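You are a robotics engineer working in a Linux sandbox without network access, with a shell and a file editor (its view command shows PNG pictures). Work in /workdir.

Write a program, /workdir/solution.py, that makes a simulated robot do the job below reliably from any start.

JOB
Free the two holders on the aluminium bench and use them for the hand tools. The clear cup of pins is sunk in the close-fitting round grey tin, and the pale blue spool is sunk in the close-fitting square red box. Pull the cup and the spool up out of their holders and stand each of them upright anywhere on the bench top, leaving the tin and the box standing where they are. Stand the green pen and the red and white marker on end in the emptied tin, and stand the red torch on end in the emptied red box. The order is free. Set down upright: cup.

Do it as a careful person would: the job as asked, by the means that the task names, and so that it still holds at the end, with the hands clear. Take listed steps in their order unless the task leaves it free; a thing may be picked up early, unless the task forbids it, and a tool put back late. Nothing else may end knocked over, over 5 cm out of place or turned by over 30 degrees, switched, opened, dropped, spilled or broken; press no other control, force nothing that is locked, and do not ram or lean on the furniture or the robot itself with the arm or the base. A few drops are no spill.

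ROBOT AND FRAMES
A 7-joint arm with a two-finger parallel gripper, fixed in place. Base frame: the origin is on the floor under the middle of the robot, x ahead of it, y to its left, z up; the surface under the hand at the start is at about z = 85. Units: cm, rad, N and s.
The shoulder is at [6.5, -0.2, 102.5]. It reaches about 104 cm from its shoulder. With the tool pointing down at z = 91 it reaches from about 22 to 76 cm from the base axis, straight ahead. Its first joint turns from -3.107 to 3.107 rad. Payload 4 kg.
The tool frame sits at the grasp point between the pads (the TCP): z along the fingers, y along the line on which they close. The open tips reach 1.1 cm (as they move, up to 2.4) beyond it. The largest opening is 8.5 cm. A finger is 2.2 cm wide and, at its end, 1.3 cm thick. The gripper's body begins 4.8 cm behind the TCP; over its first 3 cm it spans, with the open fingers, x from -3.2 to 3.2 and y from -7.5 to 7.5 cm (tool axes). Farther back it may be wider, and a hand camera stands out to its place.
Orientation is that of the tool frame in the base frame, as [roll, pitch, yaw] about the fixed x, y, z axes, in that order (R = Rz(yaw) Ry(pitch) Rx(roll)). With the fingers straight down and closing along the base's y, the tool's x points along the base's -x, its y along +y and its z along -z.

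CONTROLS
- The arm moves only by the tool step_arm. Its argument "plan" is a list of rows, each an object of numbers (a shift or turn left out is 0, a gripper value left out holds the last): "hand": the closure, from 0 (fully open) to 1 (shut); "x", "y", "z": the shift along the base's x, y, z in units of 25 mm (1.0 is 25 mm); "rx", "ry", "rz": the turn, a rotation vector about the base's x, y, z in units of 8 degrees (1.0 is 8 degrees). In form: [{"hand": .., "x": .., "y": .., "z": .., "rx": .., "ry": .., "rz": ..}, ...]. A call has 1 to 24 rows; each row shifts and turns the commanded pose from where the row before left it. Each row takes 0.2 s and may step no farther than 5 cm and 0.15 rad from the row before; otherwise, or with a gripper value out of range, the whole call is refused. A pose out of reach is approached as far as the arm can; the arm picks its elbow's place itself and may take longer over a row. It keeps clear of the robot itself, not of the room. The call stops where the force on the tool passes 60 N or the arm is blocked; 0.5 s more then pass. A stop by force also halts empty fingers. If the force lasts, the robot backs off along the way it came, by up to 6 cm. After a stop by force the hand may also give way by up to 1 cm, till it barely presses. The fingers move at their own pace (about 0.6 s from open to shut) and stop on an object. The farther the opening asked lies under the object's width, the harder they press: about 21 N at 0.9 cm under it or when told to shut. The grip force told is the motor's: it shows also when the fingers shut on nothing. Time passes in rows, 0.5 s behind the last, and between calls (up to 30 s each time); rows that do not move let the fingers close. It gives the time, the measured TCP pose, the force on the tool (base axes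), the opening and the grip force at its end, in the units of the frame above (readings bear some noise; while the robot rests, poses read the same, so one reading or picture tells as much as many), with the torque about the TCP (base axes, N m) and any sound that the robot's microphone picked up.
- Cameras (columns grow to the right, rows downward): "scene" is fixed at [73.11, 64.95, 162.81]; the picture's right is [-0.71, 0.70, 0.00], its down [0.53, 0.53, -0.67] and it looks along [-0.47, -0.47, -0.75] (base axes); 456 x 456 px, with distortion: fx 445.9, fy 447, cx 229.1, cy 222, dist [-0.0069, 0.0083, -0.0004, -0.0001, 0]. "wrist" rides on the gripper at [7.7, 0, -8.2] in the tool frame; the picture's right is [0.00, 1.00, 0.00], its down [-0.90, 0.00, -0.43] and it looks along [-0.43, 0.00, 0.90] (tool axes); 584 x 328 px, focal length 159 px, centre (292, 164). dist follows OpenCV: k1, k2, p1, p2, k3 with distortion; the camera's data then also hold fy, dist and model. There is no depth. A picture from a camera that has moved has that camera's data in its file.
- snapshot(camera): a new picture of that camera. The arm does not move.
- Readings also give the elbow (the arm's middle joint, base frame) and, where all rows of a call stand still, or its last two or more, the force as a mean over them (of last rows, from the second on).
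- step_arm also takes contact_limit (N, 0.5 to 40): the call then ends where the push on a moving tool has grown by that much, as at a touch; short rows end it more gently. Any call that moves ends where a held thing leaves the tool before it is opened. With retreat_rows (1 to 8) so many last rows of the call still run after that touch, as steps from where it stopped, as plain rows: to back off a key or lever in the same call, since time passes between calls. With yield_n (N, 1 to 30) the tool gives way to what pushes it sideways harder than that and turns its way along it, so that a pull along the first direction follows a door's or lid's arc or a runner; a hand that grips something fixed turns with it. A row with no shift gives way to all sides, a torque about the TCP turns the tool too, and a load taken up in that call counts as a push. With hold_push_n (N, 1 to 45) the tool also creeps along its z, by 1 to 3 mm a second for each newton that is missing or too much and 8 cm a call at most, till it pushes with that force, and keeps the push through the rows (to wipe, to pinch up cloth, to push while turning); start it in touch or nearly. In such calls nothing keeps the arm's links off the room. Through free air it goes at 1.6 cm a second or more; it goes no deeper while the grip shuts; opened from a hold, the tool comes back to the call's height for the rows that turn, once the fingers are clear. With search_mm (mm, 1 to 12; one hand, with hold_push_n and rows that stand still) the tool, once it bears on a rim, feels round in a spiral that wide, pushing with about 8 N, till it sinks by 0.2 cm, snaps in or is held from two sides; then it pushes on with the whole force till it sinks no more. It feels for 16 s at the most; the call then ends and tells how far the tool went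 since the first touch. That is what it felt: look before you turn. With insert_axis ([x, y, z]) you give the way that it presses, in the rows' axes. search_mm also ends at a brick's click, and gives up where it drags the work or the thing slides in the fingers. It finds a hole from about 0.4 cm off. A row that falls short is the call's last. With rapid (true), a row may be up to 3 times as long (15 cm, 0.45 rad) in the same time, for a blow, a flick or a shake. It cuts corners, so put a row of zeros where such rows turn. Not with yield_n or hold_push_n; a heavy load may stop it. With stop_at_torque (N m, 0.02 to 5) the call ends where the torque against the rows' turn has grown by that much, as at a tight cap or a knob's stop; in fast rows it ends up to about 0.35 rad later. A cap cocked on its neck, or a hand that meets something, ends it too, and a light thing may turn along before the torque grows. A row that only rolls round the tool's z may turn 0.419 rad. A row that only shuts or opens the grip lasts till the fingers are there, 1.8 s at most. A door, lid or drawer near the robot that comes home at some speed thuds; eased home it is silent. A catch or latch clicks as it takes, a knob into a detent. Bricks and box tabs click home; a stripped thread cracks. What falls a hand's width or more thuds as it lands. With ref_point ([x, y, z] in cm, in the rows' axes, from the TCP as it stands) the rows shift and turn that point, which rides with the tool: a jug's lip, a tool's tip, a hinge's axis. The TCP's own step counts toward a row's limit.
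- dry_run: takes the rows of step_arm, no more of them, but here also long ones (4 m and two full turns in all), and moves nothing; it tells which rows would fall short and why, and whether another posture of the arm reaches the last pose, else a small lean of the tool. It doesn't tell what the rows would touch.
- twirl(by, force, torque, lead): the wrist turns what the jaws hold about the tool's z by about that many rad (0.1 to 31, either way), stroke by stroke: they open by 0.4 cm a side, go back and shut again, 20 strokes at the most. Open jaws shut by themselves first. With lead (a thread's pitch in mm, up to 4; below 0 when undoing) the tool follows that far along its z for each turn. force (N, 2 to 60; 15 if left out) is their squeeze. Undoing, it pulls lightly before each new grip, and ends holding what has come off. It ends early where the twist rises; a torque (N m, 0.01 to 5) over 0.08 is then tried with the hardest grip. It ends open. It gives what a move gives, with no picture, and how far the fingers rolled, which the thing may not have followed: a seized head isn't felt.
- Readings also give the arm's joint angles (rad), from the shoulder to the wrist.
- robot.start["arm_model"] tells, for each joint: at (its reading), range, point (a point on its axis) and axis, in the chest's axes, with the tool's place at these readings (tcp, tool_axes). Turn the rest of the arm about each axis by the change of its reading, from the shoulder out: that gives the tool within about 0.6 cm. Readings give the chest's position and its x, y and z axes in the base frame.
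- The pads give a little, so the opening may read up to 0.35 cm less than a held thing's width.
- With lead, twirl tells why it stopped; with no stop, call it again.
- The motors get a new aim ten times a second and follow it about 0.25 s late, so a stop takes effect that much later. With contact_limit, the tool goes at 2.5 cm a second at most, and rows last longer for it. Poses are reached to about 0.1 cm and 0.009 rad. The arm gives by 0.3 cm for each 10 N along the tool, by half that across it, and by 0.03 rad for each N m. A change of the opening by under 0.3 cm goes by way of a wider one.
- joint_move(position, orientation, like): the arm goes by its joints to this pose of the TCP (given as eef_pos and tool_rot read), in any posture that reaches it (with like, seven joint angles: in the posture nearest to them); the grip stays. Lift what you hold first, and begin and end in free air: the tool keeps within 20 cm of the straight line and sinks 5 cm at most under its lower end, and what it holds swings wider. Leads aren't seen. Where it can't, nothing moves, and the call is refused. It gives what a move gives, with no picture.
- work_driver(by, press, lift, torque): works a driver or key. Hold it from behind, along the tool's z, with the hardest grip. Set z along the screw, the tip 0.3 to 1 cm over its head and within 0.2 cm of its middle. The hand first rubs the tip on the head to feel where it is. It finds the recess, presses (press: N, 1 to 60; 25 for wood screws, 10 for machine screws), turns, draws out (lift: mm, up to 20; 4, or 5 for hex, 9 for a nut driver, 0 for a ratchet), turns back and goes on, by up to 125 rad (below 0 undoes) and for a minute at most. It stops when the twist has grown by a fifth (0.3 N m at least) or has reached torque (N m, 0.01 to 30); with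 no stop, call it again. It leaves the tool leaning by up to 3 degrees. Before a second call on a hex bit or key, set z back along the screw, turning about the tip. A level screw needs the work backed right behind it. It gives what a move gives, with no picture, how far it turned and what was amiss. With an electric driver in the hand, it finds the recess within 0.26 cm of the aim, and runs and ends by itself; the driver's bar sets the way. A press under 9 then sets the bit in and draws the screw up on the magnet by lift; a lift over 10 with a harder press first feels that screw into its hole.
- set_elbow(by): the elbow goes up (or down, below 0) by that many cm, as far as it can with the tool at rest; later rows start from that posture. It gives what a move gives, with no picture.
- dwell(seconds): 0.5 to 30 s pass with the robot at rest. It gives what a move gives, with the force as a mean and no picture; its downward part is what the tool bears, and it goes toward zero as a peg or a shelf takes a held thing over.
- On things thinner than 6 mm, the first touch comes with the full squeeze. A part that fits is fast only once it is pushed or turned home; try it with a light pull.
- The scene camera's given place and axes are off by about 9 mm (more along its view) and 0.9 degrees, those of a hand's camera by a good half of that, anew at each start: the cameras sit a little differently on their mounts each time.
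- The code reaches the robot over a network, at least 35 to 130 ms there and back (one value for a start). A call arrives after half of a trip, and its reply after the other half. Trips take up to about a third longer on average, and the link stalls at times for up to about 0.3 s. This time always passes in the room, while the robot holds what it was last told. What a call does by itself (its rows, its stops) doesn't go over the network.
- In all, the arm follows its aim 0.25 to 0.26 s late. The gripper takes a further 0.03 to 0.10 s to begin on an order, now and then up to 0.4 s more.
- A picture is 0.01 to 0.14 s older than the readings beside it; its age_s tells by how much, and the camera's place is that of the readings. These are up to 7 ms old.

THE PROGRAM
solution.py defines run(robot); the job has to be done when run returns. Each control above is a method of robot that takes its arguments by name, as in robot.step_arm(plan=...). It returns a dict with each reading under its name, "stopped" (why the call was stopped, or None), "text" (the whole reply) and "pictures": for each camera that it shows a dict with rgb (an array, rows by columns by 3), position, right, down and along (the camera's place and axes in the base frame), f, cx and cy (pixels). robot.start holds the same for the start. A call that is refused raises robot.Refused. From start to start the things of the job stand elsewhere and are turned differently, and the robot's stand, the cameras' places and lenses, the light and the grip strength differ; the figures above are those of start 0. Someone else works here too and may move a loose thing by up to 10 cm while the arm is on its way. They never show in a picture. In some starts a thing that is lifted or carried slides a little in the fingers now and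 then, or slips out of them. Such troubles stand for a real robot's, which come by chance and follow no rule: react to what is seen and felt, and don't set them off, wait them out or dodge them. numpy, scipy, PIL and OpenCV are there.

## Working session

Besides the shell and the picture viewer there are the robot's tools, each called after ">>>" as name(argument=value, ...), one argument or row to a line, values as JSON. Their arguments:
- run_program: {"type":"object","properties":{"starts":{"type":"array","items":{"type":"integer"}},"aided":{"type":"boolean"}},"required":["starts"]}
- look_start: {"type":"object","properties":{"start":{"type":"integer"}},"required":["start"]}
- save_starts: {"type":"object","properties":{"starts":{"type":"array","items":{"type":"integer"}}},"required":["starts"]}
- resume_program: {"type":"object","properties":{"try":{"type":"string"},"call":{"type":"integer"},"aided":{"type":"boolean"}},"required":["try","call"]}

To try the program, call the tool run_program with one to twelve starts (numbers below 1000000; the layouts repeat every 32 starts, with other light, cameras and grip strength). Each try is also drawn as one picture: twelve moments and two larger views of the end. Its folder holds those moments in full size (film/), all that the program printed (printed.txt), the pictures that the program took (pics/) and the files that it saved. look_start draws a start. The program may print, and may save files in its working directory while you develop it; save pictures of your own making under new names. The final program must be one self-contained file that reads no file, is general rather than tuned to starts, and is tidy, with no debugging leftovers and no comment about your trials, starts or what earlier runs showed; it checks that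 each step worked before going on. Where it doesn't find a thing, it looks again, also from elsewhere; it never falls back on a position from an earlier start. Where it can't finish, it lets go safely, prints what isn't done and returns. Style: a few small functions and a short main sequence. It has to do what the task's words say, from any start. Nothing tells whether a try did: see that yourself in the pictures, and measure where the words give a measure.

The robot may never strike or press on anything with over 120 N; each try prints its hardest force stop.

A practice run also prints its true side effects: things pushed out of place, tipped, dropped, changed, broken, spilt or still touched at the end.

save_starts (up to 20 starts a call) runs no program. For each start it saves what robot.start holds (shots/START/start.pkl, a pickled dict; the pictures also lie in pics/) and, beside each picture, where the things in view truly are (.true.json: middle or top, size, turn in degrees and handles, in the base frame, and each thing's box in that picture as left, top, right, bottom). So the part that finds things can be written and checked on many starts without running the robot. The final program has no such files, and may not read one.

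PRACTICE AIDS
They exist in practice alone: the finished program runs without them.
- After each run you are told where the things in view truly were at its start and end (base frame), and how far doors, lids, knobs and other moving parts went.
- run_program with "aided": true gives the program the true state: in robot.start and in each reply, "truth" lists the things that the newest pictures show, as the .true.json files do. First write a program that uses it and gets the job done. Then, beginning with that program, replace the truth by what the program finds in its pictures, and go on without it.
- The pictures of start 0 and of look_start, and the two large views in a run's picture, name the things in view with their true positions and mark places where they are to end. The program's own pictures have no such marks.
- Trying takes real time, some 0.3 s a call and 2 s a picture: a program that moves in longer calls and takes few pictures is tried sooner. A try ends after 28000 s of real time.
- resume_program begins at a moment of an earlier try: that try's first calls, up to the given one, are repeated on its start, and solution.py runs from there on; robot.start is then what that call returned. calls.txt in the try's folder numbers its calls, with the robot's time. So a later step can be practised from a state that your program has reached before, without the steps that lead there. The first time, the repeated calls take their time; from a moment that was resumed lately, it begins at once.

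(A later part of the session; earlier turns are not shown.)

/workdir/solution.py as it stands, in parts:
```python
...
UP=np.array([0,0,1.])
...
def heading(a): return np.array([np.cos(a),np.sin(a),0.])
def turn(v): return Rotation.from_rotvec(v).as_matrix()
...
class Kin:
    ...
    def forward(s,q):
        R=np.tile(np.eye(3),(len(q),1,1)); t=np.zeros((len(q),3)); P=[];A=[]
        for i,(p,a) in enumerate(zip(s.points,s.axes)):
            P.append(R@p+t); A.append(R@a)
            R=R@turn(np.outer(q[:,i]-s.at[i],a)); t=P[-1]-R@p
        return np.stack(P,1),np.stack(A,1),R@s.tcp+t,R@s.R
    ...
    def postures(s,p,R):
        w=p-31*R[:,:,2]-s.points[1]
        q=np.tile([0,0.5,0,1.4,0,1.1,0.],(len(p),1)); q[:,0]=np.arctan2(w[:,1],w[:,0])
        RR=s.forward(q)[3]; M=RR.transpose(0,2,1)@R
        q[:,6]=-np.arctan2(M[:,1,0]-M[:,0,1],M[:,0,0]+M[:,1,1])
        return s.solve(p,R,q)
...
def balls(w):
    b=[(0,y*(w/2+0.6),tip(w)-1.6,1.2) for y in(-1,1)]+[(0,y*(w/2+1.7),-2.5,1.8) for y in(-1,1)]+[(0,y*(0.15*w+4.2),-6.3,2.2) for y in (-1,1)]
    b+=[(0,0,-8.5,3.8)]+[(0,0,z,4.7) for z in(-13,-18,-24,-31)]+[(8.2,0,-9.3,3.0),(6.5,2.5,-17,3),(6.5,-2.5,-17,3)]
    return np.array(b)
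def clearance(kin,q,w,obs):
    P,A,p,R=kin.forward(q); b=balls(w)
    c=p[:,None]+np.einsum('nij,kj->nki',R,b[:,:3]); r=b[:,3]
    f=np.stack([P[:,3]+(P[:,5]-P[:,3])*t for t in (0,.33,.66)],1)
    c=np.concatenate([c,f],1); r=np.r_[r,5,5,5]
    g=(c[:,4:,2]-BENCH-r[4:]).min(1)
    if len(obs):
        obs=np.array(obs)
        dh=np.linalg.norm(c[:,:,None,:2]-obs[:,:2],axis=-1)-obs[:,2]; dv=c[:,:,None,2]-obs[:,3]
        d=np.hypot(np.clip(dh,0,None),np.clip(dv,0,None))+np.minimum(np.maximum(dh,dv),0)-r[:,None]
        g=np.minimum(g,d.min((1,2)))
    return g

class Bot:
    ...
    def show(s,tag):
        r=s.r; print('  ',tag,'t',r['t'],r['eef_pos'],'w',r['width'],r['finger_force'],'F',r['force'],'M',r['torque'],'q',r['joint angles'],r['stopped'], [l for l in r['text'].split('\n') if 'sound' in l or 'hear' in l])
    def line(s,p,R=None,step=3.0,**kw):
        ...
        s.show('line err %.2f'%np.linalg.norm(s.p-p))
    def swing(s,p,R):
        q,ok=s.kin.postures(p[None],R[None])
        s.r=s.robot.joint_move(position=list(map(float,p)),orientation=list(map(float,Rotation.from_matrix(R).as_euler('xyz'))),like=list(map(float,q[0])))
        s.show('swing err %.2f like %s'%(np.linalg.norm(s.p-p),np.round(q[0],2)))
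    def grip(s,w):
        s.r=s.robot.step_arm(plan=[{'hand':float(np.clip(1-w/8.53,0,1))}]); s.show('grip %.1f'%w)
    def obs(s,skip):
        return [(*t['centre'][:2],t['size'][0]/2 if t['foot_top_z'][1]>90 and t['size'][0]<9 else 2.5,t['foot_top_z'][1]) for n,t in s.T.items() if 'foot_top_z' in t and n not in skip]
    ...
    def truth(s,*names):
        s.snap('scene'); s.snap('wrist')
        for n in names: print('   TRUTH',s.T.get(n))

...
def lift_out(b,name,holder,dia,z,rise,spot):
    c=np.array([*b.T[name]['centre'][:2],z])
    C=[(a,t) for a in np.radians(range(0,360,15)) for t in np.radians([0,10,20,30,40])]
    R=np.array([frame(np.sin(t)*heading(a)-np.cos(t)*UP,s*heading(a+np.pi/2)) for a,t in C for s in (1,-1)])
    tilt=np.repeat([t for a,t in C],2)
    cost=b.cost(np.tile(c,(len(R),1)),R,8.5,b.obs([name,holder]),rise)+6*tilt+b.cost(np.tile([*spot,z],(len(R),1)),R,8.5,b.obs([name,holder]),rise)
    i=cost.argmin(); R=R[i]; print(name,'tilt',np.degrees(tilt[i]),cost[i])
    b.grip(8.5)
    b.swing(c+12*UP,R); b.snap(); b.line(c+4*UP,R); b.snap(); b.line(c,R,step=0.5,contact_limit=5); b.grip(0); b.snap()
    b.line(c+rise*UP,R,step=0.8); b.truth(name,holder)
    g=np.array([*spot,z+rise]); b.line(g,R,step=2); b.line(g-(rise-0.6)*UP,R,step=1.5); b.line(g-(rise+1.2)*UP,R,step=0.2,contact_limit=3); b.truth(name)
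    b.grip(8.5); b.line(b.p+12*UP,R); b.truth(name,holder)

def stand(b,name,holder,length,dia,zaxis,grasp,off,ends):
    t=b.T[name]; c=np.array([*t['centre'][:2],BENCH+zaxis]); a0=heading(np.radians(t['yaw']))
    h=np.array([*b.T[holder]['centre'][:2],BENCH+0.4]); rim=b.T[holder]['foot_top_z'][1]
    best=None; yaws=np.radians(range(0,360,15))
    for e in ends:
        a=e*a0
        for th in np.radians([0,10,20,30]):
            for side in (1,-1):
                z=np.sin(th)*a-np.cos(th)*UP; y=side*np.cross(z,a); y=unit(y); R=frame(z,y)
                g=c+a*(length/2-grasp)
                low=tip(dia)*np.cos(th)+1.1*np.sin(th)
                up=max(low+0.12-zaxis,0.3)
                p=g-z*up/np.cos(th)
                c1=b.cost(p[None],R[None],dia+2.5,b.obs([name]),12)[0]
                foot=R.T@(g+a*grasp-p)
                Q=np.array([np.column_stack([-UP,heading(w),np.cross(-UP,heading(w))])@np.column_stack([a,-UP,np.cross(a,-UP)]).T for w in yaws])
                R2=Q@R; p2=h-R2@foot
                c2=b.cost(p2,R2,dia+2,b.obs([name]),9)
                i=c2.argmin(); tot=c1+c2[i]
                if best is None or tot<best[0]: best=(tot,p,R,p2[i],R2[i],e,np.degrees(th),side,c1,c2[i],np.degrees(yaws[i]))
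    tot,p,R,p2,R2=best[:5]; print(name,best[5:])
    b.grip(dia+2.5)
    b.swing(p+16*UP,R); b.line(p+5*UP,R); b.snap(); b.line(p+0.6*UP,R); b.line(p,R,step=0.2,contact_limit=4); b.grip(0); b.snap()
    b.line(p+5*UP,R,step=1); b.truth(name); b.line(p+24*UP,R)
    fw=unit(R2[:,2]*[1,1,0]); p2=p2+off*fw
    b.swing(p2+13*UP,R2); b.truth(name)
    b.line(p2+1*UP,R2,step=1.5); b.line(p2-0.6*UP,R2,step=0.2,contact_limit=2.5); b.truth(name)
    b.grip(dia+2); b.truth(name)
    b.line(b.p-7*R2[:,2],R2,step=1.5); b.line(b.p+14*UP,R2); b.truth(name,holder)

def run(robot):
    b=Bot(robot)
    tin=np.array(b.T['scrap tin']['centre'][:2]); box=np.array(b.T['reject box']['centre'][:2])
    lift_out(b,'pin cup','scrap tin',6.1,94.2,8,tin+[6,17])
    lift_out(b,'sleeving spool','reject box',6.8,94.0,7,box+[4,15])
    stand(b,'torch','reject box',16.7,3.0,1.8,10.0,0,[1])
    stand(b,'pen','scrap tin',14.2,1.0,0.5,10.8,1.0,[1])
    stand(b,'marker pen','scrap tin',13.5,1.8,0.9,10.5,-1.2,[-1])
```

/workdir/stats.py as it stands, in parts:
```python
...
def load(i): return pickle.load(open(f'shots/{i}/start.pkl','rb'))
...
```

```bash
cd /workdir; cut -c1-250 runs/005_start0/printed.txt | head -70
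```

```text
pin cup tilt 0.0 0.0332623858690427
   grip 8.5 t 1.8 [17.43, 33.34, 116.95] w 8.53 0.0 F [0.3, -0.4, 0.1] M [0.04, -0.03, 0.02] q [1.239, 0.096, 0.002, 1.361, 0.0, 1.684, 1.906] None []
   swing err 0.05 like [ 0.93  0.37  0.    1.35 -0.    1.42  2.48] t 4.3 [33.6, 37.05, 106.2] w 8.53 0.1 F [-0.2, 0.2, 0.0] M [0.0, -0.02, 0.01] q [0.949, 0.365, 0.031, 1.354, -0.012, 1.421, 2.489] None []
   line err 0.12 t 5.6 [33.59, 37.16, 98.1] w 8.53 0.0 F [0.1, -0.6, -0.6] M [-0.02, 0.02, -0.03] q [0.935, 0.421, 0.007, 1.536, -0.003, 1.187, 2.478] None []
   line err 0.07 t 7.9 [33.63, 37.14, 94.25] w 8.53 0.1 F [0.1, -0.8, 0.3] M [-0.01, 0.02, -0.03] q [0.927, 0.461, -0.003, 1.607, 0.002, 1.075, 2.475] None []
   grip 0.0 t 9.4 [33.62, 37.14, 94.27] w 6.15 19.9 F [0.9, -0.1, 0.2] M [-0.03, -0.02, -0.01] q [0.927, 0.459, -0.002, 1.607, 0.0, 1.075, 2.47] None []
   line err 0.07 t 12.1 [33.61, 37.03, 102.22] w 6.15 19.8 F [0.9, -0.8, -1.0] M [-0.02, 0.0, -0.02] q [0.932, 0.387, 0.009, 1.449, -0.003, 1.306, 2.484] None []
   TRUTH {'name': 'pin cup', 'centre': [33.6, 37.0, 97.6], 'size': [6.2, 6.0, 8.5], 'yaw': -44.0, 'tilt': 0, 'foot_top_z': [93.4, 101.9]}
   TRUTH {'name': 'scrap tin', 'centre': [33.6, 37.1, 88.5], 'size': [7.6, 7.4, 7.0], 'yaw': -45.0, 'tilt': 0, 'foot_top_z': [85.0, 92.0]}
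   line err 0.14 t 14.8 [39.66, 54.22, 102.15] w 6.15 19.9 F [-0.4, 0.3, -0.5] M [0.0, 0.02, 0.01] q [1.018, 0.89, 0.017, 0.55, -0.014, 1.705, 2.398] None []
   line err 0.09 t 16.4 [39.56, 54.14, 94.87] w 6.15 20.3 F [0.0, -0.1, -1.1] M [0.01, 0.0, 0.01] q [1.016, 0.876, 0.003, 0.808, 0.0, 1.454, 2.384] None []
   line err 0.87 t 18.7 [39.54, 54.04, 93.87] w 6.15 20.2 F [-0.2, 0.0, 0.4] M [-0.04, 0.02, -0.01] q [1.028, 0.878, 0.035, 0.836, -0.026, 1.424, 2.396] stopped in row 8: the force on the tool changed by as much as was asked; the commanded pose now l
   TRUTH {'name': 'pin cup', 'centre': [39.5, 54.0, 89.3], 'size': [6.2, 6.0, 8.5], 'yaw': -45.0, 'tilt': 0, 'foot_top_z': [85.0, 93.5]}
   grip 8.5 t 20.0 [39.52, 54.05, 93.86] w 8.45 0.1 F [-0.6, -0.6, 0.2] M [-0.01, -0.03, 0.01] q [1.026, 0.878, 0.033, 0.836, -0.024, 1.426, 2.402] None []
   line err 0.09 t 21.4 [39.59, 54.05, 105.91] w 8.45 0.1 F [1.0, 0.0, -1.1] M [-0.01, 0.0, 0.02] q [1.016, 0.92, 0.019, 0.363, -0.016, 1.859, 2.396] None []
   TRUTH {'name': 'pin cup', 'centre': [39.5, 54.0, 89.3], 'size': [6.2, 6.0, 8.5], 'yaw': -45.0, 'tilt': 0, 'foot_top_z': [85.0, 93.5]}
   TRUTH {'name': 'scrap tin', 'centre': [33.6, 37.1, 88.5], 'size': [7.6, 7.4, 7.0], 'yaw': -45.0, 'tilt': 0, 'foot_top_z': [85.0, 92.0]}
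sleeving spool tilt 10.0 1.0477209534880678
   grip 8.5 t 23.5 [39.58, 54.06, 105.89] w 8.45 0.1 F [0.4, -0.1, 0.5] M [-0.02, 0.01, 0.03] q [1.016, 0.923, 0.019, 0.36, -0.016, 1.861, 2.395] None []
   swing err 0.06 like [ 0.61  0.41 -0.    1.3  -0.03  1.25  0.18] t 30.7 [49.1, 31.44, 106.02] w 8.45 0.0 F [-0.6, 0.0, 0.3] M [-0.01, -0.02, 0.01] q [0.628, 0.414, 0.028, 1.3, -0.044, 1.255, 0.195] None []
   line err 0.12 t 32.0 [49.19, 31.57, 98.02] w 8.45 0.1 F [0.0, -0.2, -0.1] M [-0.03, 0.04, 0.03] q [0.625, 0.468, 0.019, 1.478, -0.044, 1.025, 0.192] None []
   line err 0.15 t 34.5 [49.01, 31.44, 93.89] w 8.45 0.1 F [0.5, -0.3, 0.7] M [-0.05, -0.02, -0.02] q [0.62, 0.503, 0.012, 1.564, -0.045, 0.902, 0.199] None []
   grip 0.0 t 35.9 [49.01, 31.45, 93.96] w 6.76 20.6 F [-0.4, 0.4, 0.8] M [-0.01, -0.01, 0.01] q [0.62, 0.503, 0.012, 1.564, -0.045, 0.902, 0.199] None []
   line err 0.10 t 38.4 [49.1, 31.59, 100.95] w 6.76 20.6 F [-0.3, 0.4, -1.0] M [-0.01, 0.02, -0.01] q [0.62, 0.442, 0.01, 1.422, -0.038, 1.103, 0.187] None []
   TRUTH {'name': 'sleeving spool', 'centre': [49.2, 31.7, 97.1], 'size': [6.8, 6.8, 9.5], 'yaw': -45.0, 'tilt': 0, 'foot_top_z': [92.4, 101.9]}
   TRUTH {'name': 'reject box', 'centre': [49.1, 31.5, 87.9], 'size': [7.8, 7.8, 5.7], 'yaw': -45.0, 'tilt': 0, 'foot_top_z': [85.0, 90.7]}
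   line err 0.12 t 40.9 [53.02, 46.41, 101.0] w 6.76 20.9 F [-0.1, -0.7, -0.6] M [-0.01, 0.0, -0.02] q [0.78, 0.775, 0.012, 0.829, -0.012, 1.368, 0.019] None []
   line err 0.10 t 42.5 [53.14, 46.59, 94.63] w 6.76 21.3 F [-1.5, -0.6, -0.9] M [0.0, 0.02, 0.03] q [0.78, 0.799, 0.01, 0.988, -0.01, 1.18, 0.01] None []
   line err 0.76 t 44.9 [53.21, 46.48, 93.55] w 6.76 20.6 F [0.7, -0.1, -0.2] M [0.0, -0.06, 0.04] q [0.778, 0.805, 0.009, 1.011, -0.009, 1.15, 0.01] stopped in row 9: the force on the tool changed by as much as was asked; the commanded pose now lies
   TRUTH {'name': 'sleeving spool', 'centre': [53.3, 46.6, 89.8], 'size': [6.8, 6.8, 9.5], 'yaw': -45.0, 'tilt': 0, 'foot_top_z': [85.0, 94.5]}
   grip 8.5 t 46.0 [53.21, 46.48, 93.56] w 8.43 0.2 F [0.5, -0.7, -0.2] M [0.0, 0.0, 0.01] q [0.778, 0.805, 0.009, 1.011, -0.009, 1.15, 0.01] None []
   line err 0.10 t 47.4 [53.16, 46.42, 105.49] w 8.43 0.0 F [0.5, 0.6, 0.1] M [0.02, 0.05, -0.03] q [0.777, 0.78, 0.005, 0.675, -0.007, 1.511, 0.017] None []
   TRUTH {'name': 'sleeving spool', 'centre': [53.3, 46.6, 89.7], 'size': [6.8, 6.8, 9.5], 'yaw': -45.0, 'tilt': 0, 'foot_top_z': [85.0, 94.5]}
   TRUTH {'name': 'reject box', 'centre': [49.1, 31.5, 87.9], 'size': [7.8, 7.8, 5.7], 'yaw': -45.0, 'tilt': 0, 'foot_top_z': [85.0, 90.7]}
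torch (1, np.float64(10.0), -1, np.float64(1.5416760636226476e-05), np.float64(0.7368398645363214), np.float64(105.00000000000001))
   grip 5.5 t 49.8 [53.16, 46.44, 105.49] w 5.43 0.0 F [0.6, -0.3, -0.2] M [-0.01, 0.02, 0.01] q [0.777, 0.78, 0.005, 0.675, -0.007, 1.513, 0.017] None []
   swing err 0.06 like [0.16 0.66 0.   0.95 0.01 1.7  0.04] t 52.3 [57.38, 8.0, 103.64] w 5.43 0.3 F [1.6, -0.8, -0.3] M [-0.01, 0.0, 0.0] q [0.154, 0.667, -0.003, 0.951, 0.007, 1.7, 0.038] None []
   line err 0.12 t 53.7 [57.28, 8.09, 92.52] w 5.43 0.1 F [1.3, -0.9, 0.5] M [0.0, 0.01, 0.02] q [0.155, 0.724, -0.005, 1.203, 0.009, 1.389, 0.026] None []
   line err 0.09 t 54.8 [57.39, 8.04, 88.29] w 5.43 0.1 F [-0.2, -0.9, -0.4] M [0.01, -0.02, -0.02] q [0.154, 0.766, -0.005, 1.267, 0.01, 1.281, 0.028] None []
   line err 0.08 t 56.2 [57.34, 8.04, 87.53] w 5.43 0.1 F [-0.2, 0.0, 0.9] M [0.0, 0.03, 0.03] q [0.154, 0.773, -0.005, 1.279, 0.01, 1.262, 0.028] None []
   grip 0.0 t 57.4 [57.38, 8.08, 87.55] w 2.95 21.6 F [-1.0, 0.4, -0.3] M [0.02, 0.01, -0.01] q [0.154, 0.775, -0.005, 1.276, 0.01, 1.264, 0.028] None []
   line err 0.08 t 59.2 [57.39, 7.99, 92.66] w 2.95 21.0 F [0.0, -0.6, -2.0] M [0.05, -0.1, 0.0] q [0.152, 0.726, -0.007, 1.196, 0.009, 1.398, 0.031] None []
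   TRUTH {'name': 'torch', 'centre': [55.6, 7.6, 92.3], 'size': [16.7, 4.4, 4.4], 'yaw': -169.0, 'tilt': 0, 'foot_top_z': [90.1, 94.6], 'handles': [[57.9, 8.1, 91.8]]}
   line err 0.12 t 61.5 [57.38, 8.09, 111.5] w 2.95 20.5 F [-0.4, -0.6, -3.1] M [-0.01, -0.03, 0.02] q [0.157, 0.691, -0.002, 0.654, 0.007, 1.974, 0.044] None []
   swing err 0.02 like [ 0.02  0.71 -0.    1.57 -1.28  1.63  2.31] t 69.6 [49.32, 30.71, 108.54] w 2.95 20.4 F [0.8, 0.5, -2.0] M [0.0, 0.0, -0.02] q [-0.01, 0.71, -0.054, 1.576, -1.264, 1.604, 2.309] None []
   TRUTH {'name': 'torch', 'centre': [49.3, 31.1, 106.7], 'size': [16.7, 4.4, 4.4], 'yaw': 9.0, 'tilt': 90, 'foot_top_z': [98.4, 115.1], 'handles': [[49.1, 31.5, 109.0]]}
   line err 0.05 t 72.0 [49.33, 30.69, 96.52] w 2.95 21.2 F [1.0, 0.0, -2.3] M [-0.03, -0.03, 0.03] q [-0.007, 0.923, -0.047, 1.623, -1.255, 1.527, 2.55] None []
   line err 0.60 t 74.0 [49.3, 30.75, 95.54] w 2.95 20.5 F [0.4, 0.6, -0.4] M [0.04, -0.01, 0.02] q [-0.009, 0.946, -0.052, 1.623, -1.257, 1.52, 2.578] stopped in row 7: the force on the tool changed by as much as was asked; the commanded pose now li
   TRUTH {'name': 'torch', 'centre': [49.3, 31.1, 93.7], 'size': [16.7, 4.4, 4.4], 'yaw': 58.0, 'tilt': 90, 'foot_top_z': [85.4, 102.1], 'handles': [[49.1, 31.5, 96.1]]}
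   grip 5.0 t 75.1 [49.3, 30.75, 95.54] w 4.99 0.0 F [-0.2, 0.4, 0.5] M [0.01, 0.03, 0.02] q [-0.009, 0.946, -0.052, 1.623, -1.257, 1.52, 2.578] None []
   TRUTH {'name': 'torch', 'centre': [49.5, 30.7, 93.6], 'size': [16.7, 4.4, 4.4], 'yaw': 114.0, 'tilt': 93, 'foot_top_z': [85.1, 102.1], 'handles': [[49.4, 31.0, 96.0]]}
   line err 0.03 t 76.9 [51.08, 24.12, 96.74] w 4.99 0.0 F [-0.5, -0.1, 0.6] M [0.01, -0.01, -0.04] q [-0.117, 0.946, -0.024, 1.541, -1.162, 1.632, 2.527] None []
   line err 0.14 t 78.5 [51.19, 24.12, 110.82] w 4.99 0.0 F [-0.3, 0.2, -0.2] M [0.01, 0.01, -0.03] q [-0.127, 0.716, -0.044, 1.463, -1.192, 1.737, 2.236] None []
   TRUTH {'name': 'torch', 'centre': [49.5, 30.7, 93.6], 'size': [16.7, 4.4, 4.4], 'yaw': 114.0, 'tilt': 93, 'foot_top_z': [85.1, 102.1], 'handles': [[49.4, 31.0, 96.0]]}
   TRUTH {'name': 'reject box', 'centre': [49.1, 31.5, 87.9], 'size': [7.8, 7.8, 5.7], 'yaw': -45.0, 'tilt': 0, 'foot_top_z': [85.0, 90.7]}
pen (1, np.float64(10.0), -1, np.float64(0.010510596012707188), np.float64(0.8071051376122307), np.float64(345.0))
   grip 3.5 t 81.2 [51.18, 24.13, 110.76] w 3.48 0.0 F [0.0, 0.3, 0.1] M [0.0, 0.0, 0.0] q [-0.127, 0.719, -0.045, 1.464, -1.194, 1.737, 2.239] None []
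Traceback (most recent call last):
  File "solution.py", line 153, in run
    stand(b,'pen','scrap tin',14.2,1.0,0.5,10.8,1.0,[1])
    ~~~~~^^^^^^^^^^^^^^^^^^^^^^^^^^^^^^^^^^^^^^^^^^^^^^^
  File "solution.py", line 139, in stand
    b.swing(p+16*UP,R); b.line(p+5*UP,R); b.snap(); b.line(p+0.6*UP,R); b.line(p,R,step=0.2,contact_limit=4); b.grip(0); b.snap()
    ~~~~~~~^^^^^^^^^^^
  File "solution.py", line 87, in swing
    s.r=s.robot.joint_move(position=list(map(float,p)),orientation=list(map(float,Rotation.from_matrix(R).as_euler('xyz'))),like=list(map(float,q[0])))
```

View /workdir/runs/005_start0/film.png

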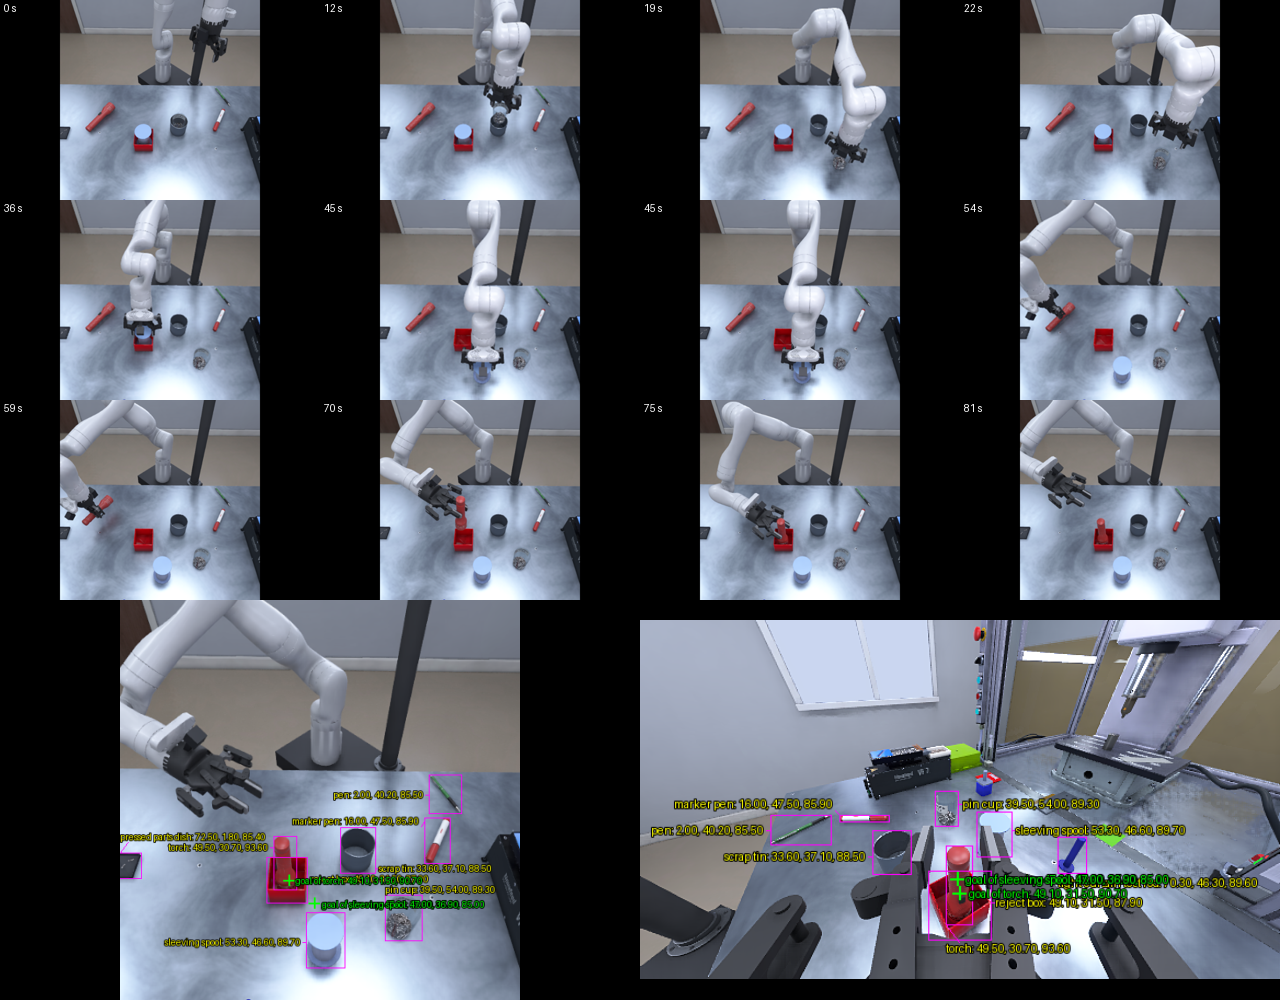

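```bash
cd /workdir; python3 - <<'E'
s=open('solution.py').read()
s=s.replace('''def clearance(kin,q,w,obs):
    P,A,p,R=kin.forward(q); b=balls(w)
''','''def clearance(kin,q,w,obs,load=None):
    P,A,p,R=kin.forward(q); b=balls(w)
    if load is not None: b=np.vstack([b,load])
''')
a=s.index('    def swing'); b=s.index('    def grip')
s=s[:a]+'''    def follow(s,ps,Rs,**kw):
        ps=np.vstack([s.p,ps]); Rs=np.concatenate([s.R[None],Rs]); rows=[]
        for i in range(len(ps)-1):
            d=ps[i+1]-ps[i]; w=Rotation.from_matrix(Rs[i+1]@Rs[i].T).as_rotvec()
            n=int(max(1,np.ceil(max(np.linalg.norm(d)/4.5,np.linalg.norm(w)/0.145))))
            rows+=[dict(zip(['x','y','z','rx','ry','rz'],map(float,[*(d/n/2.5),*(w/n/np.radians(8))])))]*n
        for i in range(0,len(rows),24):
            s.r=s.robot.step_arm(plan=rows[i:i+24],**kw)
            if s.r['stopped']: break
    def swing(s,p,R,obs,load=None):
        q1=s.kin.postures(p[None],R[None])[0][0]; q0=np.array(s.r['joint angles'])
        t=np.linspace(0,1,41)[:,None]; q=q0+(q1-q0)*t
        _,_,ps,Rs=s.kin.forward(q)
        n=int(np.ceil(max(np.linalg.norm(np.diff(ps,axis=0),axis=1).sum()/3.5,Rotation.from_matrix(Rs[1:]@Rs[:-1].transpose(0,2,1)).magnitude().sum()/0.12)))+1
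        t=np.linspace(0,1,n+1)[:,None]; q=q0+(q1-q0)*t
        need=np.zeros(len(q)); w=s.r['width']
        ends=clearance(s.kin,q[[0,-1]],w,obs,load); want=np.minimum(4,np.minimum(ends[0]+20*t[:,0],ends[1]+20*(1-t[:,0])))-0.01
        for k in range(20):
            qq=q.copy(); qq[:,1]-=need
            need+=0.03*(clearance(s.kin,qq,w,obs,load)<want)
        i=np.arange(len(q)); need=(need[None]-0.04*abs(i[:,None]-i)).max(1)
        q[:,1]-=need
        _,_,ps,Rs=s.kin.forward(q)
        s.follow(np.vstack([ps[(need[0]==0):],p]),np.concatenate([Rs[(need[0]==0):],R[None]]))
        s.show('swing n %d lift %.2f err %.2f like %s'%(n,need.max(),np.linalg.norm(s.p-p),np.round(q1,2)))
'''+s[b:]
s=s.replace("b.swing(c+12*UP,R)","b.swing(c+10*UP,R,b.obs([]))").replace("b.swing(p+16*UP,R)","b.swing(p+10*UP,R,b.obs([]))")
s=s.replace("b.truth(name); b.line(p+24*UP,R)","b.truth(name)\n    a=best[5]*a0; load=np.array([[*(R.T@(c+a*u-p)),max(dia/2,zaxis)+0.3] for u in np.linspace(-length/2,length/2,6)])\n    inhand=lambda: print('   INHAND',np.round(b.R.T@(np.array(b.T[name]['centre'])-b.p)-R.T@(c-p),2)); inhand()")
s=s.replace("b.swing(p2+13*UP,R2); b.truth(name)","b.swing(p2+9*UP,R2,b.obs([name]),load); b.truth(name); inhand()")
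s=s.replace("b.line(b.p+14*UP,R2)","b.line(b.p+8*UP,R2)").replace("b.line(b.p+12*UP,R); b.truth(name,holder)","b.line(b.p+6*UP,R); b.truth(name,holder)")
s=s.replace("b.line(p+0.6*UP,R); b.line(p,R,step=0.2,contact_limit=4)","b.line(p+0.6*UP,R); b.line(p,R,step=0.2,contact_limit=4)")
s=s.replace("""    b.grip(8.5)
    b.swing(c""","""    b.swing(c""")
s=s.replace("""    lift_out(b,'pin cup','scrap tin',6.1,94.2,8,tin+[6,17])
    lift_out(b,'sleeving spool','reject box',6.8,94.0,7,box+[4,15])""","""    def spot(c):
        P=np.array([c+d*heading(a)[:2] for d in (12,15,18,21) for a in np.radians(range(0,360,15))])
        g=np.min([np.linalg.norm(P-t['centre'][:2],axis=1)-(t['size'][0]/2 if 'size' in t else 12) for t in b.T.values() if 'centre' in t],0)
        sc=np.minimum(g,11)-0.1*np.linalg.norm(P-c,axis=1)-100*(P.sum(1)<50)-100*(P.sum(1)>112)-100*(np.linalg.norm(P-[6,0],axis=1)>70)+0.05*np.linalg.norm(P,axis=1)
        return P[sc.argmax()]
    lift_out(b,'pin cup','scrap tin',6.1,94.2,8,spot(tin))
    lift_out(b,'sleeving spool','reject box',6.8,94.0,7,spot(box))""")
s=s.replace("1.0,[1])\n    stand(b,'marker","1.0,[1,-1])\n    stand(b,'marker").replace("-1.2,[-1])","-1.2,[1,-1])")
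open('solution.py','w').write(s)
E
```

```text
(no output)
```

>>> run_program(
  starts=[0,1,8,12],
  aided=true,
)

```text
start 0: the program crashed; ended at 0 s after 0 calls; force stops 0; side effects: none; picture: runs/006_start0/film.png
truly, at the start (base frame, cm): pin cup middle [33.6, 37.1, 89.7], turned -45.0 degrees; aluminium bench top top [47.0, 36.9, 85.0], turned -45.0 degrees; sleeving spool middle [49.1, 31.5, 90.1], turned -45.0 degrees; marker pen middle [16.0, 47.5, 85.9], turned 16.0 degrees; scrap tin middle [33.6, 37.1, 88.5], turned -45.0 degrees; pen middle [2.0, 40.2, 85.5], turned 68.0 degrees; torch middle [55.6, 7.7, 87.2], turned -169.0 degrees; reject box middle [49.1, 31.5, 87.9], turned -45.0 degrees; hopper lid middle [16.8, 68.2, 99.0], turned to -0.0 degrees (shut 0.0, open 112.0)
truly, at the end (base frame, cm): pin cup middle [33.6, 37.1, 89.7], turned -45.0 degrees; aluminium bench top top [47.0, 36.9, 85.0], turned -45.0 degrees; sleeving spool middle [49.1, 31.5, 90.1], turned -45.0 degrees; marker pen middle [16.0, 47.5, 85.9], turned 16.0 degrees; scrap tin middle [33.6, 37.1, 88.5], turned -45.0 degrees; pen middle [2.0, 40.2, 85.5], turned 68.0 degrees; torch middle [55.6, 7.7, 87.2], turned -169.0 degrees; reject box middle [49.1, 31.5, 87.9], turned -45.0 degrees; hopper lid middle [16.8, 68.2, 99.0], turned to -0.0 degrees (shut 0.0, open 112.0)
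truly, parts that move: hopper lid turns from 0 (shut) to 112 (open) degrees: -0 at the start, -0 to -0 on the way, -0 at the end
pin cup tilt 0.0 1.7328077269584802e-08
Traceback (most recent call last):
  File "solution.py", line 178, in run
    lift_out(b,'pin cup','scrap tin',6.1,94.2,8,spot(tin))
    ~~~~~~~~^^^^^^^^^^^^^^^^^^^^^^^^^^^^^^^^^^^^^^^^^^^^^^
  File "solution.py", line 133, in lift_out
    b.swing(c+10*UP,R,b.obs([])); b.snap(); b.line(c+4*UP,R); b.snap(); b.line(c,R,step=0.5,contact_limit=5); b.grip(0); b.snap()
    ~~~~~~~^^^^^^^^^^^^^^^^^^^^^
  File "solution.py", line 109, in swing
    s.follow(np.vstack([ps[(need[0]==0):],p]),np.concatenate([Rs[(need[0]==0):],R[None]]))
                        ~~^^^^^^^^^^^^^^^
TypeError: slice indices must be integers or None or have an __index__ method

start 1: the program crashed; ended at 0 s after 0 calls; force stops 0; side effects: none; picture: runs/006_start1/film.png
truly, at the start (base frame, cm): pin cup middle [35.2, 21.1, 89.7], turned -45.0 degrees; aluminium bench top top [43.5, 40.5, 85.0], turned -45.0 degrees; sleeving spool middle [50.8, 15.4, 90.1], turned -45.0 degrees; marker pen middle [45.9, 45.5, 85.9], turned -3.0 degrees; scrap tin middle [35.2, 21.1, 88.5], turned -45.0 degrees; pen middle [13.9, 38.7, 85.5], turned -28.0 degrees; torch middle [30.2, 9.7, 87.2], turned -65.0 degrees; reject box middle [50.8, 15.4, 87.9], turned -45.0 degrees
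truly, at the end (base frame, cm): pin cup middle [35.2, 21.1, 89.7], turned -45.0 degrees; aluminium bench top top [43.5, 40.5, 85.0], turned -45.0 degrees; sleeving spool middle [50.8, 15.4, 90.1], turned -45.0 degrees; marker pen middle [45.9, 45.5, 85.9], turned -3.0 degrees; scrap tin middle [35.2, 21.1, 88.5], turned -45.0 degrees; pen middle [13.9, 38.7, 85.5], turned -28.0 degrees; torch middle [30.2, 9.7, 87.2], turned -65.0 degrees; reject box middle [50.8, 15.4, 87.9], turned -45.0 degrees
pin cup tilt 0.0 1.34488438256674e-08
Traceback (most recent call last):
  File "solution.py", line 178, in run
    lift_out(b,'pin cup','scrap tin',6.1,94.2,8,spot(tin))
    ~~~~~~~~^^^^^^^^^^^^^^^^^^^^^^^^^^^^^^^^^^^^^^^^^^^^^^
  File "solution.py", line 133, in lift_out
    b.swing(c+10*UP,R,b.obs([])); b.snap(); b.line(c+4*UP,R); b.snap(); b.line(c,R,step=0.5,contact_limit=5); b.grip(0); b.snap()
    ~~~~~~~^^^^^^^^^^^^^^^^^^^^^
  File "solution.py", line 109, in swing
    s.follow(np.vstack([ps[(need[0]==0):],p]),np.concatenate([Rs[(need[0]==0):],R[None]]))
                        ~~^^^^^^^^^^^^^^^
TypeError: slice indices must be integers or None or have an __index__ method

start 8: the program crashed; ended at 0 s after 0 calls; force stops 0; side effects: none; picture: runs/006_start8/film.png
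truly, at the start (base frame, cm): pin cup middle [52.4, 38.3, 89.7], turned -45.0 degrees; aluminium bench top top [47.0, 44.0, 85.0], turned -45.0 degrees; sleeving spool middle [67.9, 32.6, 90.1], turned -45.0 degrees; marker pen middle [25.7, 37.0, 85.9], turned -138.0 degrees; scrap tin middle [52.4, 38.3, 88.5], turned -45.0 degrees; pen middle [16.5, 52.7, 85.5], turned -135.0 degrees; torch middle [61.9, 16.4, 87.2], turned 20.0 degrees; reject box middle [67.9, 32.6, 87.9], turned -45.0 degrees
truly, at the end (base frame, cm): pin cup middle [52.4, 38.3, 89.7], turned -45.0 degrees; aluminium bench top top [47.0, 44.0, 85.0], turned -45.0 degrees; sleeving spool middle [67.9, 32.6, 90.1], turned -45.0 degrees; marker pen middle [25.7, 37.0, 85.9], turned -138.0 degrees; scrap tin middle [52.4, 38.3, 88.5], turned -45.0 degrees; pen middle [16.5, 52.7, 85.5], turned -135.0 degrees; torch middle [61.9, 16.4, 87.2], turned 20.0 degrees; reject box middle [67.9, 32.6, 87.9], turned -45.0 degrees
pin cup tilt 10.0 1.0475351369071064
Traceback (most recent call last):
  File "solution.py", line 178, in run
    lift_out(b,'pin cup','scrap tin',6.1,94.2,8,spot(tin))
    ~~~~~~~~^^^^^^^^^^^^^^^^^^^^^^^^^^^^^^^^^^^^^^^^^^^^^^
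  File "solution.py", line 133, in lift_out
    b.swing(c+10*UP,R,b.obs([])); b.snap(); b.line(c+4*UP,R); b.snap(); b.line(c,R,step=0.5,contact_limit=5); b.grip(0); b.snap()
    ~~~~~~~^^^^^^^^^^^^^^^^^^^^^
  File "solution.py", line 109, in swing
    s.follow(np.vstack([ps[(need[0]==0):],p]),np.concatenate([Rs[(need[0]==0):],R[None]]))
                        ~~^^^^^^^^^^^^^^^
TypeError: slice indices must be integers or None or have an __index__ method

start 12: the program crashed; ended at 0 s after 0 calls; force stops 0; side effects: none; picture: runs/006_start12/film.png
truly, at the start (base frame, cm): pin cup middle [59.0, 25.9, 89.7], turned -45.0 degrees; aluminium bench top top [54.1, 44.0, 85.0], turned -45.0 degrees; sleeving spool middle [74.5, 20.3, 90.1], turned -45.0 degrees; marker pen middle [32.3, 42.9, 85.9], turned 61.0 degrees; scrap tin middle [59.0, 25.9, 88.5], turned -45.0 degrees; pen middle [42.1, 20.9, 85.5], turned -67.0 degrees; torch middle [71.9, -4.0, 87.2], turned 141.0 degrees; reject box middle [74.5, 20.3, 87.9], turned -45.0 degrees
truly, at the end (base frame, cm): pin cup middle [59.0, 25.9, 89.7], turned -45.0 degrees; aluminium bench top top [54.1, 44.0, 85.0], turned -45.0 degrees; sleeving spool middle [74.5, 20.3, 90.1], turned -45.0 degrees; marker pen middle [32.3, 42.9, 85.9], turned 61.0 degrees; scrap tin middle [59.0, 25.9, 88.5], turned -45.0 degrees; pen middle [42.1, 20.9, 85.5], turned -67.0 degrees; torch middle [71.9, -4.0, 87.2], turned 141.0 degrees; reject box middle [74.5, 20.3, 87.9], turned -45.0 degrees
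pin cup tilt 10.0 1.236105316852333
Traceback (most recent call last):
  File "solution.py", line 178, in run
    lift_out(b,'pin cup','scrap tin',6.1,94.2,8,spot(tin))
    ~~~~~~~~^^^^^^^^^^^^^^^^^^^^^^^^^^^^^^^^^^^^^^^^^^^^^^
  File "solution.py", line 133, in lift_out
    b.swing(c+10*UP,R,b.obs([])); b.snap(); b.line(c+4*UP,R); b.snap(); b.line(c,R,step=0.5,contact_limit=5); b.grip(0); b.snap()
    ~~~~~~~^^^^^^^^^^^^^^^^^^^^^
  File "solution.py", line 109, in swing
    s.follow(np.vstack([ps[(need[0]==0):],p]),np.concatenate([Rs[(need[0]==0):],R[None]]))
                        ~~^^^^^^^^^^^^^^^
TypeError: slice indices must be integers or None or have an __index__ method
```

```bash
cd /workdir; sed -i 's/(need\[0\]==0):/int(need[0]==0):/g' solution.py
cat > mock0.py <<'E'
import pickle,sys,json,numpy as np
from scipy.spatial.transform import Rotation
import solution as S
from stats import load,truth
class Mock:
    class Refused(Exception): pass
    def __init__(s,i):
        s.start=load(i); s.start['truth']=list(truth(i).values()); s.k=S.Kin(s.start)
        s.q=np.array(s.start['joint angles']); s.p=np.array(s.start['eef_pos']); s.R=Rotation.from_euler('xyz',s.start['tool_rot']).as_matrix(); s.w=8.5
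    def snapshot(s,camera): return {'pictures':s.start['pictures']}
    def step_arm(s,plan,**kw):
        for r in plan:
            s.p=s.p+2.5*np.array([r.get(k,0) for k in 'xyz']); s.R=S.turn(np.radians(8)*np.array([r.get('r'+k,0) for k in 'xyz']))@s.R
            if 'hand' in r: s.w=8.53*(1-r['hand'])
        s.q=s.k.postures(s.p[None],s.R[None])[0][0]
        return dict(s.start,truth=[],eef_pos=list(s.p),tool_rot=Rotation.from_matrix(s.R).as_euler('xyz'),width=s.w,**{'joint angles':s.q})
S.Bot.show=lambda s,t: print('  ',t) if 'swing' in t else None
S.Bot.truth=lambda s,*a:None
for i in map(int,sys.argv[1:]): print('START',i); S.run(Mock(i))
E
time python3 mock0.py 0 12 23 | grep -v INHAND
```

```text
START 0
pin cup tilt 0.0 1.7328077269584802e-08
   swing n 21 lift 0.00 err 0.00 like [ 0.93  0.38 -0.    1.4  -0.    1.36 -0.14]
sleeving spool tilt 10.0 1.0475266839031847
   swing n 7 lift 0.00 err 0.00 like [ 0.64  0.42  0.    1.35  0.02  1.19 -0.12]
torch (1, np.float64(10.0), -1, np.float64(1.5416760636226476e-05), np.float64(10.219407116955725), np.float64(105.00000000000001))
   swing n 11 lift 0.00 err 0.00 like [0.16 0.69 0.   1.11 0.01 1.52 0.03]
   swing n 22 lift 0.15 err 0.00 like [ 0.02  0.77 -0.    1.6  -1.28  1.61  2.4 ]
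pen (-1, np.float64(29.999999999999996), -1, np.float64(0.6765531630958159), np.float64(2.011931389938931), np.float64(330.0))
   swing n 24 lift 0.06 err 0.00 like [ 1.51  0.76 -0.    1.08 -0.16  1.8  -0.32]
   swing n 20 lift 0.15 err 0.00 like [ 1.5   0.6   0.    1.48  0.9   1.66 -2.23]
marker pen (1, np.float64(29.999999999999996), 1, np.float64(0.17762038277350073), np.float64(2.973090858689597), np.float64(330.0))
   swing n 9 lift 0.00 err 0.00 like [ 1.79  0.4   0.    1.73  0.61  1.06 -1.83]
   swing n 24 lift 0.06 err 0.00 like [1.54 0.62 0.   1.45 0.88 1.68 0.89]
START 12
pin cup tilt 10.0 1.236105316852333
   swing n 24 lift 0.00 err 0.00 like [ 0.44  0.56  0.    1.12 -0.01  1.29  0.08]
sleeving spool tilt 20.0 2.094942824642704
   swing n 8 lift 0.00 err 0.00 like [ 0.29  0.78  0.    0.78  0.01  1.24 -0.03]
torch (1, np.float64(0.0), -1, np.float64(1000.0000000029368), np.float64(9.818606831178851), np.float64(14.999999999999998))
   swing n 10 lift 0.00 err 0.00 like [-0.08  1.04  0.    0.38 -0.    1.72 -0.6 ]
   swing n 16 lift 0.18 err 0.00 like [ 0.31  0.74  0.    2.03 -0.05 -1.19  0.02]
pen (1, np.float64(29.999999999999996), 1, np.float64(0.08561304210873957), np.float64(2.081834433300819), np.float64(105.00000000000001))
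   swing n 22 lift 0.18 err 0.00 like [ 0.95  0.52  0.    1.53  0.45  1.4  -2.27]
   swing n 17 lift 0.15 err 0.00 like [-0.02  0.81 -0.    1.08 -0.99  1.65 -1.16]
marker pen (1, np.float64(20.0), 1, np.float64(0.007241662688949333), np.float64(3.829887290009228), np.float64(105.00000000000001))
   swing n 23 lift 0.00 err 0.00 like [ 1.    0.21 -0.    1.92 -0.04  0.66  0.09]
   swing n 24 lift 0.21 err 0.00 like [-0.09  0.89 -0.    1.09 -1.11  1.73 -1.06]
START 23
pin cup tilt 10.0 1.0858384163118528
   swing n 21 lift 0.00 err 0.00 like [ 0.77  0.91  0.    0.46 -0.    1.6   0.01]
sleeving spool tilt 29.999999999999996 3.153342309299901
   swing n 5 lift 0.00 err 0.00 like [ 0.59  0.83  0.    0.75  0.04  1.04 -0.08]
torch (1, np.float64(10.0), -1, np.float64(0.0033819387573663495), np.float64(9.57507842488203), np.float64(29.999999999999996))
   swing n 8 lift 0.00 err 0.00 like [ 0.4   0.82  0.    0.85 -0.04  1.64 -0.26]
   swing n 15 lift 0.27 err 0.00 like [ 0.62  0.7   0.01  1.77 -0.14 -0.73  0.08]
pen (1, np.float64(20.0), -1, np.float64(0.03338212629142094), np.float64(2.3981417240736858), np.float64(45.0))
   swing n 26 lift 0.00 err 0.00 like [ 0.76  0.19 -0.    1.95 -0.21  0.69 -2.62]
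   swing n 26 lift 0.12 err 0.00 like [ 0.76  0.45 -0.    1.98  0.04 -0.51 -0.03]
marker pen (-1, np.float64(29.999999999999996), -1, np.float64(0.13246841639147214), np.float64(2.956032587147583), np.float64(45.0))
   swing n 24 lift 0.03 err 0.00 like [ 0.92  0.6  -0.    1.39 -0.43  0.76 -2.28]
   swing n 24 lift 0.09 err 0.00 like [ 0.74  0.37 -0.03  1.89  0.06 -0.17 -0.04]/workdir/solution.py:109: UserWarning: Gimbal lock detected. Setting third angle to zero since it is not possible to uniquely determine all angles.
  s.follow(np.vstack([ps[int(need[0]==0):],p]),np.concatenate([Rs[int(need[0]==0):],R[None]]))
/workdir/solution.py:166: UserWarning: Gimbal lock detected. Setting third angle to zero since it is not possible to uniquely determine all angles.
  b.line(p2+1*UP,R2,step=1.5); b.line(p2-0.6*UP,R2,step=0.2,contact_limit=2.5); b.truth(name)
/workdir/solution.py:167: UserWarning: Gimbal lock detected. Setting third angle to zero since it is not possible to uniquely determine all angles.
  b.grip(dia+2); b.truth(name)
/workdir/solution.py:168: UserWarning: Gimbal lock detected. Setting third angle to zero since it is not possible to uniquely determine all angles.
  b.line(b.p-7*R2[:,2],R2,step=1.5); b.line(b.p+8*UP,R2); b.truth(name,holder)
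/workdir/solution.py:159: UserWarning: Gimbal lock detected. Setting third angle to zero since it is not possible to uniquely determine all angles.
  b.grip(dia+2.5)

real	0m49.762s
user	0m48.417s
sys	0m0.152s
```

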